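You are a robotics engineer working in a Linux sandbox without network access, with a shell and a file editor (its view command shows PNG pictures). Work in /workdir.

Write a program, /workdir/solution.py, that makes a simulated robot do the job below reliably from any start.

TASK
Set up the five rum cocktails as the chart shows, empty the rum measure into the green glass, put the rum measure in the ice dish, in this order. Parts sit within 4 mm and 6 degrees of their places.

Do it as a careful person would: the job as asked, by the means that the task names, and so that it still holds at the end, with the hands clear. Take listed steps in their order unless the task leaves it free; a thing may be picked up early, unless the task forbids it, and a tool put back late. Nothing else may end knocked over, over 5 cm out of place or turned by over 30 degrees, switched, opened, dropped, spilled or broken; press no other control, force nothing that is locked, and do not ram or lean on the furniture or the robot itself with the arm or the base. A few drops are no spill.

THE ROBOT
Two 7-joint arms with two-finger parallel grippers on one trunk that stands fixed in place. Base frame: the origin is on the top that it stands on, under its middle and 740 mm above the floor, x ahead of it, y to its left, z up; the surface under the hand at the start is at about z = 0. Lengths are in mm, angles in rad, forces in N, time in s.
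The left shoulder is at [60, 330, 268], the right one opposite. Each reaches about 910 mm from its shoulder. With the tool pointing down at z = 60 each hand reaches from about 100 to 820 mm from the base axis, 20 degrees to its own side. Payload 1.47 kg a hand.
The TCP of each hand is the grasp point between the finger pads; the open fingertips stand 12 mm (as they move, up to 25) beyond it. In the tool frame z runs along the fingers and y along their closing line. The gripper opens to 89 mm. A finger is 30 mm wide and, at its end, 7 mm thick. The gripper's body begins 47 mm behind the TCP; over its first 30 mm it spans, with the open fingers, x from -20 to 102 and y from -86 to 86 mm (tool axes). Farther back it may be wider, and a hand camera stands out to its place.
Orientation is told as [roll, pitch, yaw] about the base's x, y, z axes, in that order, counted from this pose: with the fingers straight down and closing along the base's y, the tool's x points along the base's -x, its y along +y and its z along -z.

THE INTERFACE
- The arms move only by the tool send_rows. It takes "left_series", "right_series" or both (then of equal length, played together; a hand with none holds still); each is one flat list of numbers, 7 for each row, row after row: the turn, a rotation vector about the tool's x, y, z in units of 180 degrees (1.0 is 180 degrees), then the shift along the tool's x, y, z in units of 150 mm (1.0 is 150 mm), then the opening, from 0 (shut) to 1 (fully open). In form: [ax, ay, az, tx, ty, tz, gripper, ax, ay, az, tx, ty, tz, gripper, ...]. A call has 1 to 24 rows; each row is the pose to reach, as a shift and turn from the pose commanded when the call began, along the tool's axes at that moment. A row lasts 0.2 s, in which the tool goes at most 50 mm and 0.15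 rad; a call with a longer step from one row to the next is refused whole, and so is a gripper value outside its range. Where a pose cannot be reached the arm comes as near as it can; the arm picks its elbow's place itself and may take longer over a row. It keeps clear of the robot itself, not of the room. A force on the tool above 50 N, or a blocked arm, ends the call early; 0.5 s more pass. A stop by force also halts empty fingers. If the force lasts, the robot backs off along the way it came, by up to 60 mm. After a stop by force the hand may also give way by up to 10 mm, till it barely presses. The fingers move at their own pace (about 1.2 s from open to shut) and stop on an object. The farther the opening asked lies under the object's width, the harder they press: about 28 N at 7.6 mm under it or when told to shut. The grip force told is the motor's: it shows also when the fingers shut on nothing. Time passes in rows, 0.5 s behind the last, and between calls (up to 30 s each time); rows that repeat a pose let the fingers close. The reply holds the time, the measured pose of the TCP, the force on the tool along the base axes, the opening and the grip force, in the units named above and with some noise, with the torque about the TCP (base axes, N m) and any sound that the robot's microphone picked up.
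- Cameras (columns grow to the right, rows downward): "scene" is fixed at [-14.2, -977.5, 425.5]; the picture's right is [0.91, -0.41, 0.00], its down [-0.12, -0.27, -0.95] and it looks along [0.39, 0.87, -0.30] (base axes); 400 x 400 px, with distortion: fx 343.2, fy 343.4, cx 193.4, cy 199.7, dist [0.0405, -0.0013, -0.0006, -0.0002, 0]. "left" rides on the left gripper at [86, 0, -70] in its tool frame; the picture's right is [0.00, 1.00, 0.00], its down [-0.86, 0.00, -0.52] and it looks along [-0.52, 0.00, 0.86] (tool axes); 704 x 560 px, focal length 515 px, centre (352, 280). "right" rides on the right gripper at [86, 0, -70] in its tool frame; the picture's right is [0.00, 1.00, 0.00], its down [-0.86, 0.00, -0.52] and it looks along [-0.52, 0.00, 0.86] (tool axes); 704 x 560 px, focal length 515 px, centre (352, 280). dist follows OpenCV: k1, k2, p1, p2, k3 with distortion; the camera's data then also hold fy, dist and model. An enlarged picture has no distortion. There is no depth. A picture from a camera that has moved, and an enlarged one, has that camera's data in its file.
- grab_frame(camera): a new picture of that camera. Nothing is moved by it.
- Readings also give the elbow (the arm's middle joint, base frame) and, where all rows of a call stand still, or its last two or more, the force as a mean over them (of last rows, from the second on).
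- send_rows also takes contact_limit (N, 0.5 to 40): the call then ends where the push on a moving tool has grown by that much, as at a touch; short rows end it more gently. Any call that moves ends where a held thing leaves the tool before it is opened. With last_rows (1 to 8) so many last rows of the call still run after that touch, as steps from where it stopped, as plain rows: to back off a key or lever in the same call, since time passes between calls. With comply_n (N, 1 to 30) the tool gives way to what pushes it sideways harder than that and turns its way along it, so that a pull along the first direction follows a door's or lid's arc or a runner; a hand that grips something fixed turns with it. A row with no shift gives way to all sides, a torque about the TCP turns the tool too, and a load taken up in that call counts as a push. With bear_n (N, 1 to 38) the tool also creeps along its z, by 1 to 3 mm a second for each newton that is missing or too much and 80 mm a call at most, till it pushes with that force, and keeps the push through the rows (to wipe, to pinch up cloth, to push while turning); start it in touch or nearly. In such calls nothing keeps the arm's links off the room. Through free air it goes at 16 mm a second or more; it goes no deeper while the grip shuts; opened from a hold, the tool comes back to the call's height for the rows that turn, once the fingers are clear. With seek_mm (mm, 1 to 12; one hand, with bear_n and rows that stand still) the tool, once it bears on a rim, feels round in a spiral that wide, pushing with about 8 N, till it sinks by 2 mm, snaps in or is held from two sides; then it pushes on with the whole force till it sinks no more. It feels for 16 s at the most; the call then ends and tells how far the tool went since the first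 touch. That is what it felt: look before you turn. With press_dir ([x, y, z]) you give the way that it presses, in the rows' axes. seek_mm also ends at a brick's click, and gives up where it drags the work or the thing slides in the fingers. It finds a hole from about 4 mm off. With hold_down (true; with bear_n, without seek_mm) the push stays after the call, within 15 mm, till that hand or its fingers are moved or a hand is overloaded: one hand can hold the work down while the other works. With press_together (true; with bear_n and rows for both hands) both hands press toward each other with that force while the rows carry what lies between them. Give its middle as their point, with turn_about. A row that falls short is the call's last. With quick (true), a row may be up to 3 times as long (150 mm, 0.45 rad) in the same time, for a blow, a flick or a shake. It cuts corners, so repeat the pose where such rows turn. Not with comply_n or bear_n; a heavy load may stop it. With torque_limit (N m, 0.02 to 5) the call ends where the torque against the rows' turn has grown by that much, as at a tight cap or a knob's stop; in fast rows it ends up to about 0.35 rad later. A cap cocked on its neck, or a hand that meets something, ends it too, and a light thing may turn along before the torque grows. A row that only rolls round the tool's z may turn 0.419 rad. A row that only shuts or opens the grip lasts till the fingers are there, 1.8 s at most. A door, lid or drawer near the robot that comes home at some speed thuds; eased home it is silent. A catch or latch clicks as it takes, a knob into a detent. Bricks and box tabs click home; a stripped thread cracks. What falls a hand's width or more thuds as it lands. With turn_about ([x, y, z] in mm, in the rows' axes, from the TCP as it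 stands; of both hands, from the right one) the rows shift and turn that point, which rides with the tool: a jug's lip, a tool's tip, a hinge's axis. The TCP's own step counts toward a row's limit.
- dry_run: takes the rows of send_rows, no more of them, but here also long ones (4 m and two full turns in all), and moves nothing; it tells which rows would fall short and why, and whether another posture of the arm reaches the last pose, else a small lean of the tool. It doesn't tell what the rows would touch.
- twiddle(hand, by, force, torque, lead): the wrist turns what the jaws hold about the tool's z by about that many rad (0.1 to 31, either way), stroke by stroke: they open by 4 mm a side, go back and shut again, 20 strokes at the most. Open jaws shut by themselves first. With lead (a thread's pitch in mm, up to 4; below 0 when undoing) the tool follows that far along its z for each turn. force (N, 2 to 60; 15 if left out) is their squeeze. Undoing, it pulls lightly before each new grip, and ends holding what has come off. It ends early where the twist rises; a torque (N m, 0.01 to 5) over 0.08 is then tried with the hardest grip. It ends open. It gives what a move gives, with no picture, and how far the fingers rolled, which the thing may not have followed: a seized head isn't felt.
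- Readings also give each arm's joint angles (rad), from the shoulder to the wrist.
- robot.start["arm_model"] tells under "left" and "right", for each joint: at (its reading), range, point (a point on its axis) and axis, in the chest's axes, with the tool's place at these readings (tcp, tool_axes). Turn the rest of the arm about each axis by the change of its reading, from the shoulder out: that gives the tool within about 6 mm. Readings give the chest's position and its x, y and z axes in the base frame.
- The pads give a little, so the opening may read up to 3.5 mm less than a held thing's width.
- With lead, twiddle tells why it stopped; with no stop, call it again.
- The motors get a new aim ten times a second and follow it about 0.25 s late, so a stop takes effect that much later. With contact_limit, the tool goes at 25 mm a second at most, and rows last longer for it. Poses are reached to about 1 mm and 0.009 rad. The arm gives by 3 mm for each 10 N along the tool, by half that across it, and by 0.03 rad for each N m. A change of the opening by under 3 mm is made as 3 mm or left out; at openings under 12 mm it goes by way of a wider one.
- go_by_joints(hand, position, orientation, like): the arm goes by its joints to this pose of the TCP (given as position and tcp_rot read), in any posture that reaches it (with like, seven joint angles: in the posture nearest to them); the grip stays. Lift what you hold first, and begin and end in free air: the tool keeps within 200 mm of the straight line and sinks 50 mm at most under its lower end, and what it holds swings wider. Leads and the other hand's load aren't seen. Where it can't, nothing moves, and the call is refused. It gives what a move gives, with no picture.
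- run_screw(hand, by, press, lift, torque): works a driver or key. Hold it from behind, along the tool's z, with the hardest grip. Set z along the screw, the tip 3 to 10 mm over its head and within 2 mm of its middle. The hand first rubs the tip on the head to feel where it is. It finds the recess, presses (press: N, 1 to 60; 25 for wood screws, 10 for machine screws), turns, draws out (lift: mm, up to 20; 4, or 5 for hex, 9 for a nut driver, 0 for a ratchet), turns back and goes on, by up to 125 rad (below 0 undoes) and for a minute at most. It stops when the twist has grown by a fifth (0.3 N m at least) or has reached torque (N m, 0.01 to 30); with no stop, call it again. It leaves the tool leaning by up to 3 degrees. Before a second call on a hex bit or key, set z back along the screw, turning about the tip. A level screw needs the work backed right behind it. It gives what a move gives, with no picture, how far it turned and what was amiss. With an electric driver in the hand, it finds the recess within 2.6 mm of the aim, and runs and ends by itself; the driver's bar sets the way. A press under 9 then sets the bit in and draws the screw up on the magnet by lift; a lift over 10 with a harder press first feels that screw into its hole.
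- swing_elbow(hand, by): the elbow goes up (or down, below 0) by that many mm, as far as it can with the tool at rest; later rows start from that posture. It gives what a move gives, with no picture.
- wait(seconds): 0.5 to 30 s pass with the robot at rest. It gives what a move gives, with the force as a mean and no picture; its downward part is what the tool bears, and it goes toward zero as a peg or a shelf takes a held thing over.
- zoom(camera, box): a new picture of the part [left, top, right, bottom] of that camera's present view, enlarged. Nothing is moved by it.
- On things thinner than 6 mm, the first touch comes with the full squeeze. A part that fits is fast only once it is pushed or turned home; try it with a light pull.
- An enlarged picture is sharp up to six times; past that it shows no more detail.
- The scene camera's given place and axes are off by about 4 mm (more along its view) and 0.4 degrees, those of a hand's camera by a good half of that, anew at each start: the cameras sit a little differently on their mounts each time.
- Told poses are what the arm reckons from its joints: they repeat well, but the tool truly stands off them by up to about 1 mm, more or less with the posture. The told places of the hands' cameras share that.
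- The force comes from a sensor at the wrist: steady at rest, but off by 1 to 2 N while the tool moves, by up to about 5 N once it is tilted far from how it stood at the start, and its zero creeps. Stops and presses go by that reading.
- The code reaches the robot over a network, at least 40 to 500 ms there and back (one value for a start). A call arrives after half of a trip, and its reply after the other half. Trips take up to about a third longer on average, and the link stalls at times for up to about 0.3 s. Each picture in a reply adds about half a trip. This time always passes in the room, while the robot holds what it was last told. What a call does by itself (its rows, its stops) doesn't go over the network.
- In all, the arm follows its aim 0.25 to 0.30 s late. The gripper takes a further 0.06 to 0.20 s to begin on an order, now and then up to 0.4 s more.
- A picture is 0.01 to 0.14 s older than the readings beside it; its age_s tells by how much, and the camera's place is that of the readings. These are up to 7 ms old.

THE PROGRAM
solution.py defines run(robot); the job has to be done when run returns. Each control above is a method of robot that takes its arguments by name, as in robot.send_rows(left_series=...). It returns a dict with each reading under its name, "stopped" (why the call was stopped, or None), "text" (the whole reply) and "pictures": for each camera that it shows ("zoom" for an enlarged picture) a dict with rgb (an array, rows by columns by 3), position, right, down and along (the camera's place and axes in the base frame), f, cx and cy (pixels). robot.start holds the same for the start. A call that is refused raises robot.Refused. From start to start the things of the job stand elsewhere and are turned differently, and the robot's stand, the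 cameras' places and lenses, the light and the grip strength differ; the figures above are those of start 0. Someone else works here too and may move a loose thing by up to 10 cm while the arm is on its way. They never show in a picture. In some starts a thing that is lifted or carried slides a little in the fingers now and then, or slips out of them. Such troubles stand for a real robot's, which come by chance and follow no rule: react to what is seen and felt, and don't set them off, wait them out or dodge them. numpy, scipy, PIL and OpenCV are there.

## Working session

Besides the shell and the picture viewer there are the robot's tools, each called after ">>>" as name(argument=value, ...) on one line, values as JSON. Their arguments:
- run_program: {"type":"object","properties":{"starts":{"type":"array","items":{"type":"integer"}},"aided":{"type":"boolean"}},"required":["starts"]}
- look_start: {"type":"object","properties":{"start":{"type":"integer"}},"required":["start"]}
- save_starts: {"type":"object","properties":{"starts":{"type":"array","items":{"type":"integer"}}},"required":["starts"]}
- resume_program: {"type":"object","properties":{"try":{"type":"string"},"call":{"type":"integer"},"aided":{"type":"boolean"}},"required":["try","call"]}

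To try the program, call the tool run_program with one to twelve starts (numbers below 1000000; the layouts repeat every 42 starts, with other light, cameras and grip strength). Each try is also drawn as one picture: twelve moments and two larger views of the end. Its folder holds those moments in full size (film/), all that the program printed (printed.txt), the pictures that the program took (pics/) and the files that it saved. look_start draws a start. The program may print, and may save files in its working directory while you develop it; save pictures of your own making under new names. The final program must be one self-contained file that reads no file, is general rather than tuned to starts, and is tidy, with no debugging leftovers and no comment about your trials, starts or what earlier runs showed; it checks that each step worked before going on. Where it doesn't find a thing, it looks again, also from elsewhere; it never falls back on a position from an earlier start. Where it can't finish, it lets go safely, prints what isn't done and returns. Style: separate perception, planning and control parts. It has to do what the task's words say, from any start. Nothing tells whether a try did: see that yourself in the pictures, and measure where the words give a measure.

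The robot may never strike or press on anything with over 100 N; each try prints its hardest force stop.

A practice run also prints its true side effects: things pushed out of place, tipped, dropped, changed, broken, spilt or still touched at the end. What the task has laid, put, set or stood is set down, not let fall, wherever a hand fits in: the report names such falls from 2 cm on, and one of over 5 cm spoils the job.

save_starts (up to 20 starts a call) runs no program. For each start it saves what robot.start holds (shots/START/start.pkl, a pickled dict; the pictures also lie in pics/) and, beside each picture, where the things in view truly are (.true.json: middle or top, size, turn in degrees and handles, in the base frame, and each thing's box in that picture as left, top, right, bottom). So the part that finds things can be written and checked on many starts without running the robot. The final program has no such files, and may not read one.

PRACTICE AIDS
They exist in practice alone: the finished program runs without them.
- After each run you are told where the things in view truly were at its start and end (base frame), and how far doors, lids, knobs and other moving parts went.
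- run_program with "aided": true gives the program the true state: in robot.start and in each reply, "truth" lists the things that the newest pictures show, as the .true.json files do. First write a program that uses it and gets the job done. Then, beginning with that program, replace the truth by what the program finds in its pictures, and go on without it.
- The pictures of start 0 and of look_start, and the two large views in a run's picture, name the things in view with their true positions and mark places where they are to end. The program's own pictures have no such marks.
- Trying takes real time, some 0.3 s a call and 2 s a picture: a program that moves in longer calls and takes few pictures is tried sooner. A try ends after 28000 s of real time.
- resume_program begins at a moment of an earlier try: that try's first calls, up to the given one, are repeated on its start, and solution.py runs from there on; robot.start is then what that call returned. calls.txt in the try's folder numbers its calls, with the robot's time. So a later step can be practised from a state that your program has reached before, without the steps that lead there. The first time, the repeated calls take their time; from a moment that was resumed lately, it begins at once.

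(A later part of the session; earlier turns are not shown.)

View /workdir/tmp/a.jpg

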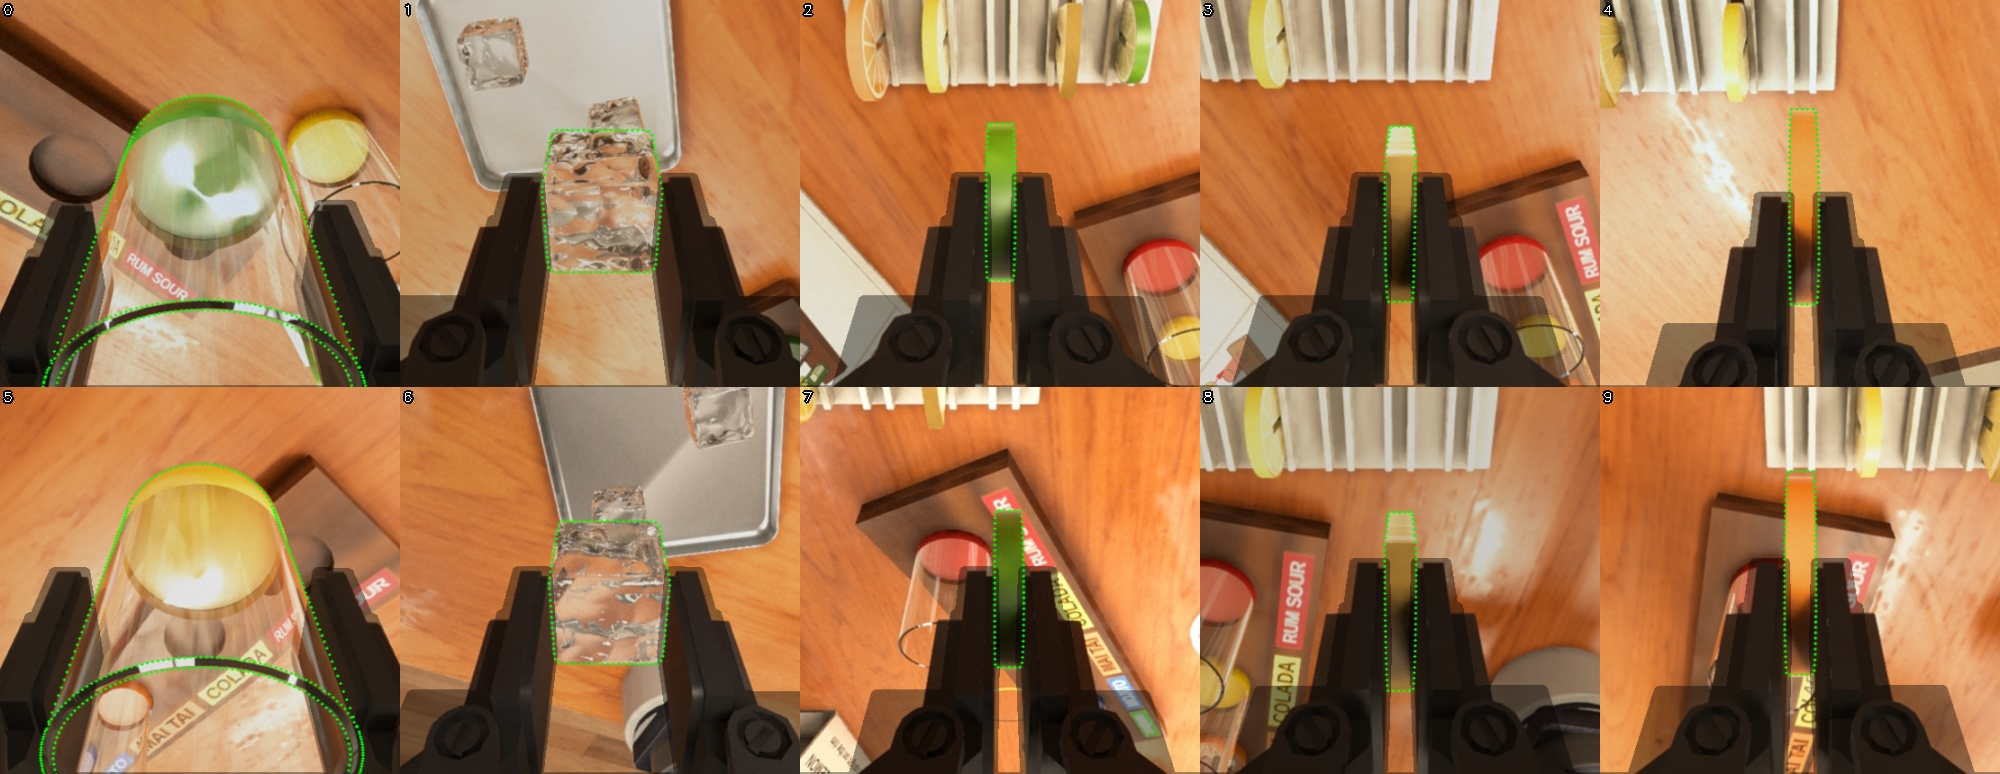

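```bash
cd /workdir && wc -l src/* tools/* && cat src/1_facts.py
```

```text
  175 src/1_facts.py
   34 src/2_stub.py
  183 src/2a_core.py
  214 src/2b_find.py
  277 src/3_planning.py
  162 src/4_control.py
  298 src/5_job.py
   58 src/9_dev.py
   30 tools/base.py
   15 tools/build.py
   19 tools/data.py
    7 tools/exp.py
   18 tools/layout.py
   11 tools/lg.py
   16 tools/mont.py
   71 tools/pz.py
   23 tools/vis.py
 1611 total
"""Five rum cocktails: glasses onto the tasting board, ice, fruit, then the rum.

The file has five parts: facts and geometry, perception, planning, control, and the job.
Lengths are in mm, angles in rad and forces in N; places are in the robot's base frame.
"""
from dataclasses import dataclass, field, replace
from functools import cached_property

import cv2
import numpy as np
from scipy import ndimage, optimize
from scipy.spatial.transform import Rotation

# ======================================================================================
# Facts and geometry
# ======================================================================================

# The chart, in the order of the names on the board: glass, fruit, and the turn of the ice
# block against the board as the top view draws it (None: no ice).
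CHART = (
    ("green", "lime", np.radians(0)),
    ("blue", "lime", np.radians(25)),
    ("orange", "orange", np.radians(50)),
    ("yellow", "pineapple", None),
    ("red", "lemon", None),
)
COLOURS = tuple(row[0] for row in CHART)
FRUIT_BEARING = np.radians(30)  # where on the rim the top view draws the fruit

BOARD_HALF, BOARD_TOP = (240.0, 56.0), 22.0
WELL_PITCH, WELL_OFFSET, WELL_RADIUS, WELL_FLOOR = 92.0, 12.0, 26.8, 13.0
LABEL_OFFSET, LABEL_HALF = -40.0, (42.0, 9.6)
GLASS_HEIGHT, GLASS_RADIUS, RIM_RADIUS = 82.0, 29.0, 27.9
FOOT_RADIUS, GLASS_FLOOR = 25.5, 14.5
ICE_SIDE = 31.0
DISH_HALF, DISH_TOP, DISH_FLOOR = 67.5, 14.0, 4.0
MEASURE_HEIGHT, MEASURE_RADIUS, MEASURE_FOOT_RADIUS = 56.0, 21.5, 17.0
RACK_HALF, RACK_TOP, RACK_FLOOR, RACK_PITCH = (34.0, 88.0), 17.0, 5.0, 34.0
FRUIT_THICKNESS, SLIT_WIDTH = 7.0, 4.4
FRUIT_SIZES = {  # width, height and depth of the slit
    "lime": (44.0, 43.0, 24.5),
    "lemon": (50.0, 49.0, 27.5),
    "orange": (56.0, 55.0, 30.5),
    "pineapple": (50.0, 44.0, 22.5),
}

COUNTER_MIDDLE, COUNTER_SPAN = np.array([310.0, 0.0, 0.0]), (300.0, 860.0)  # where things may be

FULL_OPENING = 88.9
CAMERA_PLACE = np.array([85.7, 0.2, -70.6])  # in the tool's axes
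CAMERA_SLANT = 0.544  # between the camera's view and the fingers
TOOL_DOWN = np.diag([-1.0, 1.0, -1.0])
UP = np.array([0.0, 0.0, 1.0])


class Trouble(Exception):
    """A step did not work out."""


def wrap(angle, period=2 * np.pi):
    return (angle + period / 2) % period - period / 2


def bearing(angle):
    """The level unit vector (or vectors) at this angle."""
    return np.stack([np.cos(angle), np.sin(angle), np.zeros_like(angle, float)], -1)


def upright(yaw):
    """The axes (columns) of something that stands upright."""
    return np.stack([bearing(yaw), bearing(yaw + np.pi / 2), UP], 1)


def yaw_of(axes):
    return float(np.arctan2(axes[1, 0], axes[0, 0]))


def level_distance(a, b):
    return float(np.hypot(a[0] - b[0], a[1] - b[1]))


def at_height(point, z):
    return np.array([point[0], point[1], z], float)


def tip_reach(opening):
    """How far the fingertips stand beyond the TCP; they swing on parallel links."""
    return float(np.sqrt(55.0**2 - (opening / 2 - 9.0) ** 2) - 30.0)


@dataclass(frozen=True)
class Pose:
    """A pose of the TCP. The camera looks toward `heading`; a positive `tilt` raises the camera
    over the fingers; `roll` takes the closing line out of level."""

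    place: np.ndarray
    heading: float
    tilt: float = 0.0
    roll: float = 0.0

    @staticmethod
    def of(place, axes):
        return Pose(place, *Rotation.from_matrix(axes @ TOOL_DOWN).as_euler("ZYX"))

    @cached_property
    def axes(self):
        return Rotation.from_euler("ZYX", self.angles).as_matrix() @ TOOL_DOWN

    @property
    def angles(self):
        return np.array([self.heading, self.tilt, self.roll])

    def shifted(self, by):
        return replace(self, place=self.place + by)

    def raised_to(self, z):
        return replace(self, place=at_height(self.place, z))

    def bringing(self, tool_point, target):
        """This pose, shifted so that a point given in the tool's axes is at the target."""
        return replace(self, place=target - self.axes @ tool_point)


def aimed(heading, tilt=0.0):
    return Pose(np.zeros(3), heading, tilt)


@dataclass(eq=False)
class Thing:
    """Something that stands upright: the middle of its underside, and its turn."""

    kind: str
    foot: np.ndarray
    yaw: float = 0.0
    colour: str = None  # of a glass

    def point(self, x, y, z=0.0):
        return self.foot + x * bearing(self.yaw) + y * bearing(self.yaw + np.pi / 2) + z * UP

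    @property
    def outline(self):
        """Half length, half width and corner radius as seen from above, and the top's height."""
        if self.kind in FRUIT_SIZES:
            width, height, _ = FRUIT_SIZES[self.kind]
            shape = width / 2, FRUIT_THICKNESS / 2, 0, height
        else:
            shape = {"board": (*BOARD_HALF, 0, BOARD_TOP), "rack": (*RACK_HALF, 0, RACK_TOP),
                     "dish": (DISH_HALF, DISH_HALF, 0, DISH_TOP),
                     "ice": (ICE_SIDE / 2, ICE_SIDE / 2, 0, ICE_SIDE),
                     "measure": (0, 0, MEASURE_RADIUS, MEASURE_HEIGHT),
                     "glass": (0, 0, GLASS_RADIUS, GLASS_HEIGHT)}[self.kind]
        return *shape[:3], self.foot[2] + shape[3]


@dataclass
class World:
    """What is known about the things on the counter."""

    board: Thing = None
    dish: Thing = None
    rack: Thing = None
    measure: Thing = None
    glasses: dict = field(default_factory=dict)  # by colour
    ice: list = field(default_factory=list)  # not yet in a glass
    fruit: list = field(default_factory=list)  # not yet on a rim
    garnishes: dict = field(default_factory=dict)  # fruit on a rim, by the glass's colour

    def things(self):
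        things = [self.board, self.dish, self.rack, self.measure, *self.glasses.values(),
                  *self.ice, *self.fruit, *self.garnishes.values()]
        return [thing for thing in things if thing is not None]

    def well(self, colour):
        along = (COLOURS.index(colour) - 2) * WELL_PITCH
        return self.board.point(along, WELL_OFFSET, WELL_FLOOR)
```

```bash
cd /workdir && cat src/2a_core.py src/2b_find.py
```

```text
# ======================================================================================
# Perception
# ======================================================================================


def ring(radius, z, x=0.0, y=0.0, corners=48):
    return radius * bearing(np.arange(corners) * 2 * np.pi / corners) + [x, y, z]


def plate(half, z, x=0.0, y=0.0, rounding=0.0):
    """The corners of a level rectangle."""
    round_ = ring(rounding, z, x, y, 32)
    angles = (np.arange(32) + 0.5) * np.pi / 16
    return round_ + np.sign(bearing(angles)) * [half[0] - rounding, half[1] - rounding, 0]


def box(xs, ys, zs):
    return np.array([(x, y, z) for x in xs for y in ys for z in zs], float)


@dataclass
class Camera:
    """A hand's camera: its place and its axes (rows: right, down, along) in the tool's axes."""

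    place: np.ndarray
    axes: np.ndarray
    focal: float
    middle: np.ndarray

    @staticmethod
    def as_told(picture, tcp, tool):
        axes = np.array([picture[name] for name in ("right", "down", "along")])
        return Camera(tool.T @ (picture["position"] - tcp), axes @ tool, picture["f"],
                      np.array([picture["cx"], picture["cy"]]) - 0.5)


class View:
    """A picture of a hand's camera, and where it was taken from."""

    def __init__(self, rgb, camera, tcp, tool):
        self.camera, self.tcp, self.tool = camera, tcp, tool
        self.eye, self.axes = tcp + tool @ camera.place, camera.axes @ tool.T
        self.rgb = cv2.GaussianBlur(np.asarray(rgb, np.float32), (0, 0), 0.6)
        self.clear = np.pad(np.ones(np.subtract(self.rgb.shape[:2], 4), np.float32), 2)

    def project(self, points):
        """The pixels of points; those behind the camera come to lie far outside the picture."""
        seen = (points - self.eye) @ self.axes.T
        pixels = self.camera.middle + self.camera.focal * seen[..., :2] / np.maximum(seen[..., 2:], 1.0)
        return np.clip(pixels, -1e4, 1e4)

    def hide(self, points, margin=4):
        """Leave out what a convex solid covers."""
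        hull = cv2.convexHull(self.project(points).round().astype(np.int32))
        cv2.fillConvexPoly(self.clear, hull, 0)
        cv2.polylines(self.clear, [hull], True, 0, 2 * margin)

    def hide_fingers(self, opening):
        tip, half = tip_reach(opening), opening / 2
        for side in (-1, 1):
            for reach_x, thickness, backs in ((15, 8, (1, 30)), (15, 9, (17, 45)),
                                              (14, 22, (38, 60))):
                part = box((-reach_x, reach_x), (side * half, side * (half + thickness)),
                           tip - np.array(backs))
                self.hide(self.tcp + part @ self.tool.T)

    def sample(self, image, pixels):
        grid = pixels.reshape(len(pixels), -1, 2).astype(np.float32)
        values = cv2.remap(image, grid, None, cv2.INTER_LINEAR)
        return values.reshape(pixels.shape[:-1] + image.shape[2:])

    def pixel_size(self, point):
        return max(float((point - self.eye) @ self.axes[2]), 40.0) / self.camera.focal

    def outline(self, solids, step=6.0):
        """Points along the silhouettes of convex solids, about `step` pixels apart.

        A solid is its corners and its shade: 1 if it is lighter than what surrounds it, -1 if
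        darker, else 0. Returns the points, the silhouette's direction there, and the shades.
        """
        points, directions, shades = [], [], []
        for corners, shade in solids:
            pixels = self.project(corners)
            order = [0, 1]
            if len(corners) > 2:
                order = cv2.convexHull(pixels.astype(np.float32), returnPoints=False)[:, 0]
                order = [*order, order[0]]
            legs = np.linalg.norm(np.diff(pixels[order], axis=0), axis=1)
            run = np.concatenate([[0], np.cumsum(legs + 1e-6)])
            count = int(np.clip(run[-1] / step, 4, 300))
            at = (np.arange(count) + 0.5) * run[-1] / count
            leg = np.searchsorted(run, at) - 1
            direction = np.diff(corners[order], axis=0)[leg]
            share = (at - run[leg]) / np.diff(run)[leg]
            points.append(corners[order][leg] + share[:, None] * direction)
            directions.append(direction / (np.linalg.norm(direction, axis=1, keepdims=True) + 1e-9))
            shades.append(np.full(count, shade))
        return np.vstack(points), np.vstack(directions), np.concatenate(shades)

    def edges_near(self, pixels, inward, shades, reach):
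        """For each pixel, the offset of the clearest edge within reach, and how clear it is (0..1)."""
        offsets = np.arange(-reach - 1.5, reach + 1.75, 0.5)
        across = pixels[:, None] + offsets[:, None] * inward[:, None]
        along = (inward @ [[0, 1], [-1, 0]])[:, None]
        lines = [self.sample(self.rgb, across + shift * along) for shift in (-1.5, 0, 1.5)]
        profile = np.mean(lines, 0)
        change = profile[:, 4:] - profile[:, :-4]
        strength = np.linalg.norm(change, axis=2)
        strength *= change.sum(2) * shades[:, None] >= 0
        before, here, after = strength[:, :-2], strength[:, 1:-1], strength[:, 2:]
        aslant = np.linalg.norm(lines[2] - lines[0], axis=2)[:, 3:-3]
        clearness = here**2 / (here**2 + 14.0**2 + aslant**2) * (here >= before) * (here > after)
        offsets = offsets[3:-3] + 0.25 * (after - before) / np.maximum(2 * here - before - after, 1e-6)
        best = np.argmax(clearness * np.sqrt(here) * np.exp(-0.5 * (offsets / reach) ** 2), 1)
        rows = np.arange(len(best))
        return np.clip(offsets[rows, best], -reach, reach), clearness[rows, best]


@dataclass
class Fit:
    """Where a model lies in a view, and how well the picture bears it out."""

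    origin: np.ndarray
    axes: np.ndarray
    support: float = 0.0  # the share of the visible outline that lies on an edge
    visible: float = 0.0  # the share of the outline that is in sight


def align(view, solids, origin, axes, leeway, reaches=(5, 3, 2, 1.5)):
    """Move a model onto the picture's edges. `leeway` tells how far it may be off at the
    outset, along and about its own axes; `reaches` are the search widths in pixels."""
    leeway = np.array([*leeway, 0.4])  # the last unknown: blur makes dark things look thinner
    state, fit = np.zeros(7), Fit(origin, axes)
    for reach in reaches:
        placed = [(fit.origin + corners @ fit.axes.T, shade) for corners, shade in solids]
        points, directions, shades = view.outline(placed)
        seen = view.sample(view.clear, view.project(points)) > 0.99
        if seen.sum() < 8:
            return Fit(origin, axes)
        points, directions, shades = points[seen], directions[seen], shades[seen]
        pixels = view.project(points)
        inward = (view.project(points + 0.1 * directions) - pixels) @ [[0, 1], [-1, 0]]
        inward /= np.linalg.norm(inward, axis=1, keepdims=True) + 1e-9
        offsets, clearness = view.edges_near(pixels, inward, shades, reach)
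        motions = [*axes.T, *(np.cross(axis, points - fit.origin) for axis in axes.T)]
        slopes = [((view.project(points + 1e-3 * motion) - pixels) * inward).sum(1) * 1e3
                  for motion in motions]
        slopes = np.stack([*slopes, shades], 1) * leeway
        wanted = offsets + slopes[:, :6] @ state[:6]
        for width in np.geomspace(reach, max(reach / 3, 0.7), 5):
            misfit = wanted - slopes @ state
            weights = clearness / (1 + (misfit / width) ** 2) ** 2
            state = np.linalg.solve(slopes.T * weights @ slopes + 2 * np.eye(7),
                                    slopes.T @ (weights * wanted))
        motion = (state * leeway)[:6]
        support = np.mean(clearness * np.exp(-0.5 * ((wanted - slopes @ state) / 0.8) ** 2))
        fit = Fit(origin + axes @ motion[:3], axes @ Rotation.from_rotvec(motion[3:]).as_matrix(),
                  float(support), float(seen.mean()))
    return fit


FINGER_EDGES = np.array([  # the silhouette of a wide open finger, in the tool's axes
    [(15.0, 53.15, -24.0), (15.0, 53.05, -8.0)], [(15.0, 52.15, -4.0), (15.0, 52.15, 9.0)],
    [(15.0, 51.0, 10.5), (15.0, 47.5, 10.5)], [(11.0, 44.45, 10.55), (-10.0, 44.45, 10.5)],
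    [(-14.1, 44.45, 6.0), (-14.1, 44.45, -15.0)],
])


def calibrated(camera, pictures):
    """Correct a camera's told place by where it sees the wide open fingers. In the mean of
    pictures from several places only the fingers are sharp."""
    view = View(np.mean(pictures, 0), camera, np.zeros(3), np.eye(3))
    edges = [(edge, -1) for edge in (*FINGER_EDGES * [1, -1, 1], *FINGER_EDGES[:, ::-1])]
    leeway = (3, 3, 3, 0.004, 0.004, 0.004)
    fits = [align(view, edges, start, np.eye(3), leeway, (16, 8, 4, 2))
            for start in box((-4, 0, 4), (-2.5, 2.5), (0,))]
    fit = align(view, edges, max(fits, key=lambda fit: fit.support).origin, np.eye(3), leeway)
    if fit.support < 0.4:
        return None
    return replace(camera, place=fit.axes.T @ (camera.place - fit.origin),
                   axes=camera.axes @ fit.axes)


def slab(profile):
    """The corners of a slice of fruit with this profile (x, z)."""
    return np.array([(x, side * FRUIT_THICKNESS / 2, z) for x, z in profile for side in (-1, 1)])


def wheel(kind):
    width, height, _ = FRUIT_SIZES[kind]
    return slab(ring(width / 2, 0, 0, height - width / 2)[:, :2])


def ice_block():
    shrunk = box(*[(-ICE_SIDE / 2 + 3, ICE_SIDE / 2 - 3)] * 2, (3, ICE_SIDE - 3))
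    ball = box(*[(-1, -0.4, 0.4, 1)] * 3)
    return (shrunk[:, None] + 3 * ball / np.linalg.norm(ball, axis=1)[:, None]).reshape(-1, 3)


WEDGE = [(-11.5, 0), (11.5, 0), *((x, 44 - x**2 / 86) for x in np.linspace(-24.5, 24.5, 13))]
PLACES = np.arange(-2, 3)  # of the wells on the board and of the slots in the rack
MODELS = {  # solids with their shades, and the height at which most of their edges lie
    "glass": ([(ring(GLASS_RADIUS, GLASS_HEIGHT), -1),
               (ring(2 * RIM_RADIUS - GLASS_RADIUS, GLASS_HEIGHT), 1)], GLASS_HEIGHT),
    "measure": ([(ring(MEASURE_RADIUS, MEASURE_HEIGHT), 0),
                 (ring(MEASURE_RADIUS - 1.2, MEASURE_HEIGHT), 0)], MEASURE_HEIGHT),
    "board": ([(plate(BOARD_HALF, BOARD_TOP), 0)]
              + [(plate(LABEL_HALF, BOARD_TOP, x, LABEL_OFFSET), 0) for x in PLACES * WELL_PITCH]
              + [(ring(WELL_RADIUS, BOARD_TOP, x, WELL_OFFSET), -1) for x in PLACES * WELL_PITCH],
              BOARD_TOP),
    "dish": ([(plate((DISH_HALF, DISH_HALF), DISH_TOP - 0.7, rounding=12), 0)], DISH_TOP),
    "rack": ([(plate(RACK_HALF, RACK_FLOOR), 1)], RACK_FLOOR),
    "ice": ([(ice_block(), 0)], ICE_SIDE / 2),
    "pineapple": ([(slab(WEDGE), 0)], 25.0),
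    **{kind: ([(wheel(kind), 0)], 25.0) for kind in ("lime", "lemon", "orange")},
}
SYMMETRY = {"board": 2 * np.pi, "rack": np.pi, "dish": np.pi / 2, "ice": np.pi / 2}
QUARTER_TURNS = np.radians(np.arange(-42, 45, 6))
GLASS_HUES = {"green": (80, 22), "blue": (240, 50), "orange": (22, 4.5), "yellow": (39, 6),
              "red": (7, 7)}  # middle and spread, in degrees
RIND_COLOURS = {"lime": (150, 190, 75), "lemon": (240, 228, 125), "orange": (245, 185, 115),
                "pineapple": (205, 160, 80), None: (190, 178, 155)}


def top_view(view, middle, size, cell):
    """The picture laid onto the level plane through `middle` (rows along x), and where it is clear."""
    x, y = (cell * np.arange(-count, count + 1, dtype=np.float32) for count in size)
    pixels = view.project(middle + np.stack(np.broadcast_arrays(x[:, None], y, np.float32(0)), -1))
    return view.sample(view.rgb, pixels), (view.sample(view.clear, pixels) > 0.99)


def edge_field(views, middle, size, cell):
    """The edges in a level plane as the views agree on them: the cosine and sine of twice their
    direction, weighted by their clearness, and how much of each cell is in sight."""
    total = np.zeros((2 * size[0] + 1, 2 * size[1] + 1, 3), np.float32)
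    for view in views:
        colours, clear = top_view(view, middle, size, cell)
        along_x, along_y = (cv2.Sobel(colours, -1, *order, scale=0.25) for order in ((0, 1), (1, 0)))
        xx, yy, xy = (cv2.GaussianBlur((a * b).sum(2), (0, 0), 0.8)
                      for a, b in ((along_x, along_x), (along_y, along_y), (along_x, along_y)))
        scale = 1 / (xx + yy + 14.0**2)
        clear = cv2.erode(clear.astype(np.float32), np.ones((3, 3)))
        total += np.dstack([(yy - xx) * scale * clear, -2 * xy * scale * clear, clear])
    return total / np.maximum(total[..., 2:], 1)


def peaks(scores, count, apart):
    """The indices of the best peaks of scores (turns, x, y), `apart` cells from each other."""
    best, found = scores.max(0), []
    for _ in range(count):
        x, y = np.unravel_index(best.argmax(), best.shape)
        if best[x, y] <= 0:
            break
        found.append((scores[:, x, y].argmax(), x, y))
        cv2.circle(best, (int(y), int(x)), int(apart), 0, -1)
    return found


def search(views, guess, span, turns=(0.0,), count=1):
    """The places within `span` (along x and y) of a guess, at these turns from it, where its
    outline best matches the edges."""
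    solids, height = MODELS[guess.kind]
    middle, eye = guess.foot + height * UP, views[0].eye
    cell = max(0.5, min(view.pixel_size(middle) for view in views))
    merged = 3 if guess.kind in ("board", "dish", "rack") else 1
    outlines = []
    for turn in turns:
        axes = upright(guess.yaw + turn)
        points, directions, _ = views[0].outline(
            [(guess.foot + corners @ axes.T, shade) for corners, shade in solids], 2.0 * merged)
        rays = np.stack([points, points + 0.1 * directions]) - eye
        ends = (eye - middle + rays * (middle[2] - eye[2]) / rays[..., 2:])[..., :2]
        outlines.append((ends[0] / (cell * merged), 2 * np.arctan2(*(ends[1] - ends[0]).T[::-1])))
    reach = int(max(np.abs(cells).max() for cells, _ in outlines)) + 2
    half = np.ceil(np.broadcast_to(span, 2) / (cell * merged)).astype(int)
    edges = edge_field(views, middle, (half + reach) * merged, cell)
    edges = cv2.split(cv2.blur(edges, (merged, merged))[::merged, ::merged])
    scores = []
    for cells, angles in outlines:
        sums = []
        for layer, weights in zip(edges, (np.cos(angles), np.sin(angles), 1.0)):
            kernel = np.zeros((2 * reach + 1, 2 * reach + 1), np.float32)
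            np.add.at(kernel, tuple(cells.round().astype(int).T + reach), weights)
            sums.append(cv2.filter2D(layer, -1, kernel)[reach:-reach, reach:-reach])
        scores.append((sums[0] + sums[1]) / (sums[2] + 0.3 * len(cells)))
    return [(replace(guess, yaw=guess.yaw + turns[turn],
                     foot=guess.foot + [*(np.array([x, y]) - half) * cell * merged, 0]),
             scores[turn][x, y])
            for turn, x, y in peaks(np.array(scores), count, 12 / (cell * merged))]


def fit_thing(view, thing, height_leeway=1.0):
    turning = 0.1 if thing.kind in SYMMETRY else 0.0
    return align(view, MODELS[thing.kind][0], thing.foot, upright(thing.yaw),
                 (3, 3, height_leeway, 0, 0, turning))


def refined(views, thing):
    """A thing fitted in each view that shows it, and how well these views bear it out."""
    fits = [fit_thing(view, thing) for view in views]
    visible, support = np.array([(fit.visible, fit.support) for fit in fits]).T
    weights = (visible * support) ** 4 + 1e-12
    foot = np.average([fit.origin for fit in fits], 0, weights)
    turn = np.average([wrap(yaw_of(fit.axes) - thing.yaw) for fit in fits], 0, weights)
    merit = np.average(support, 0, visible**2 + 1e-9) * min(visible.max() / 0.5, 1)
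    return replace(thing, foot=at_height(foot, thing.foot[2]), yaw=thing.yaw + turn), merit


def colours_at(views, points):
    """The colours of the points in every view that shows them."""
    seen = [view.sample(view.rgb, pixels)[view.sample(view.clear, pixels) > 0.99]
            for view in views for pixels in [view.project(points)]]
    return np.vstack([*seen, np.zeros((1, 3), np.float32)])


def hues_at(views, points):
    """Their hues, in degrees, and their saturations."""
    return cv2.cvtColor(colours_at(views, points)[None] / 255, cv2.COLOR_RGB2HSV)[0].T[:2]


def glass_colours(views, glass):
    """How much of a glass's foot has each of the five colours."""
    points = [ring(radius, z, corners=20) for radius, z in
              ((7, GLASS_FLOOR), (14, GLASS_FLOOR), (20, GLASS_FLOOR), (25, 9), (25, 4))]
    hue, saturation = hues_at(views, glass.foot + np.vstack(points))
    middle, spread = np.array([GLASS_HUES[name] for name in COLOURS]).T[..., None]
    return np.mean((saturation > 0.25) * np.exp(-0.5 * (wrap(hue - middle, 360) / spread) ** 2), 1)


def paleness(views, thing):
    """The share of a thing's top that is grey or white, unlike the wooden counter."""
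    half_x, half_y, radius, top = thing.outline
    grid = box(*(np.linspace(-0.7, 0.7, 7) * (half + radius) for half in (half_x, half_y)), (0,))
    points = at_height(thing.foot, top) + grid @ upright(thing.yaw).T
    return float(np.mean(hues_at(views, points)[1] < 0.33))


def sparkle(views, middle, span):
    """How much fine texture there is in a level plane, in 1 mm cells about `middle`. Ice has
    much of it. Steep views count most, and places that glare washes out hardly at all."""
    total, weight = 0.0, 0.02
    for view in views:
        colours, clear = top_view(view, middle, (span, span), 1.0)
        detail = ((colours - cv2.medianBlur(colours.astype(np.uint8), 9)) ** 2).sum(2)
        lit = cv2.blur((colours.min(2) < 240).astype(np.float32), (15, 15))
        steepness = (view.eye - middle)[2] / np.linalg.norm(view.eye - middle)
        trust = clear * (lit + 0.05) * steepness**6
        total, weight = total + trust * detail / (detail + 8.0**2), weight + trust
    return total / weight


def sparkle_of(views, block):
    return float(sparkle(views, block.foot + ICE_SIDE / 2 * UP, 13).mean())


def candidates(views, kind, count, middle=COUNTER_MIDDLE, span=COUNTER_SPAN):
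    """What looks like things of a kind, with how much it does, best first."""
    turns = np.arange(0, SYMMETRY.get(kind, 0.01), np.radians(2 if kind == "board" else 4))
    found = []
    for guess, _ in search(views, Thing(kind, middle), span, turns, count):
        thing, merit = refined(views, guess)
        if kind in ("dish", "rack", "measure"):
            merit *= min(0.3 + paleness(views, thing), 1)
        found.append((thing, merit))
    return sorted(found, key=lambda pair: -pair[1])


def find_ice(views, middle, yaw, reach, count):
    """Ice blocks that lie within a square about `middle`, the clearest first."""
    span = int(1.42 * reach)
    offsets = box(*[np.arange(-span, span + 1)] * 2, (0,)).reshape(2 * span + 1, -1, 3)
    inside = np.abs(offsets @ upright(yaw)).max(2) <= reach
    scores = cv2.blur(sparkle(views, middle + ICE_SIDE / 2 * UP, span) * inside, (31, 31))
    nearest = min(views, key=lambda view: level_distance(view.eye, middle))
    blocks = []
    for _, x, y in peaks(scores[None] - 0.3, count, 1.1 * ICE_SIDE):
        guess = Thing("ice", middle + offsets[x, y], yaw)
        blocks += [block for block, _ in search([nearest], guess, 4, QUARTER_TURNS)] or [guess]
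    return blocks


def find_fruit(views, rack, kinds):
    """Fruit of these kinds in the rack's slots, told apart by the colour of the rind."""
    slots = [Thing(None, rack.point(0, place * RACK_PITCH, RACK_FLOOR), rack.yaw) for place in PLACES]
    rind = [(x, y, 44 - x**2 / 45) for x in np.linspace(-13, 13, 9) for y in (-1, 0, 1)]
    colours = np.array([np.median(colours_at(views, np.array([slot.point(*at) for at in rind])), 0)
                        for slot in slots])
    kinds = [*kinds, *[None] * (len(slots) - len(kinds))]
    unlike = colours[:, None] - [RIND_COLOURS[kind] for kind in kinds]
    costs = ((unlike - 0.4 * unlike.mean(2, keepdims=True)) ** 2).sum(2)
    DEBUG["fruit"] = costs, colours  #dev
    return [replace(slots[row], kind=kinds[column])
            for row, column in zip(*optimize.linear_sum_assignment(costs))
            if kinds[column] and np.ptp(colours[row]) > 35]
DEBUG = {}  #dev
```

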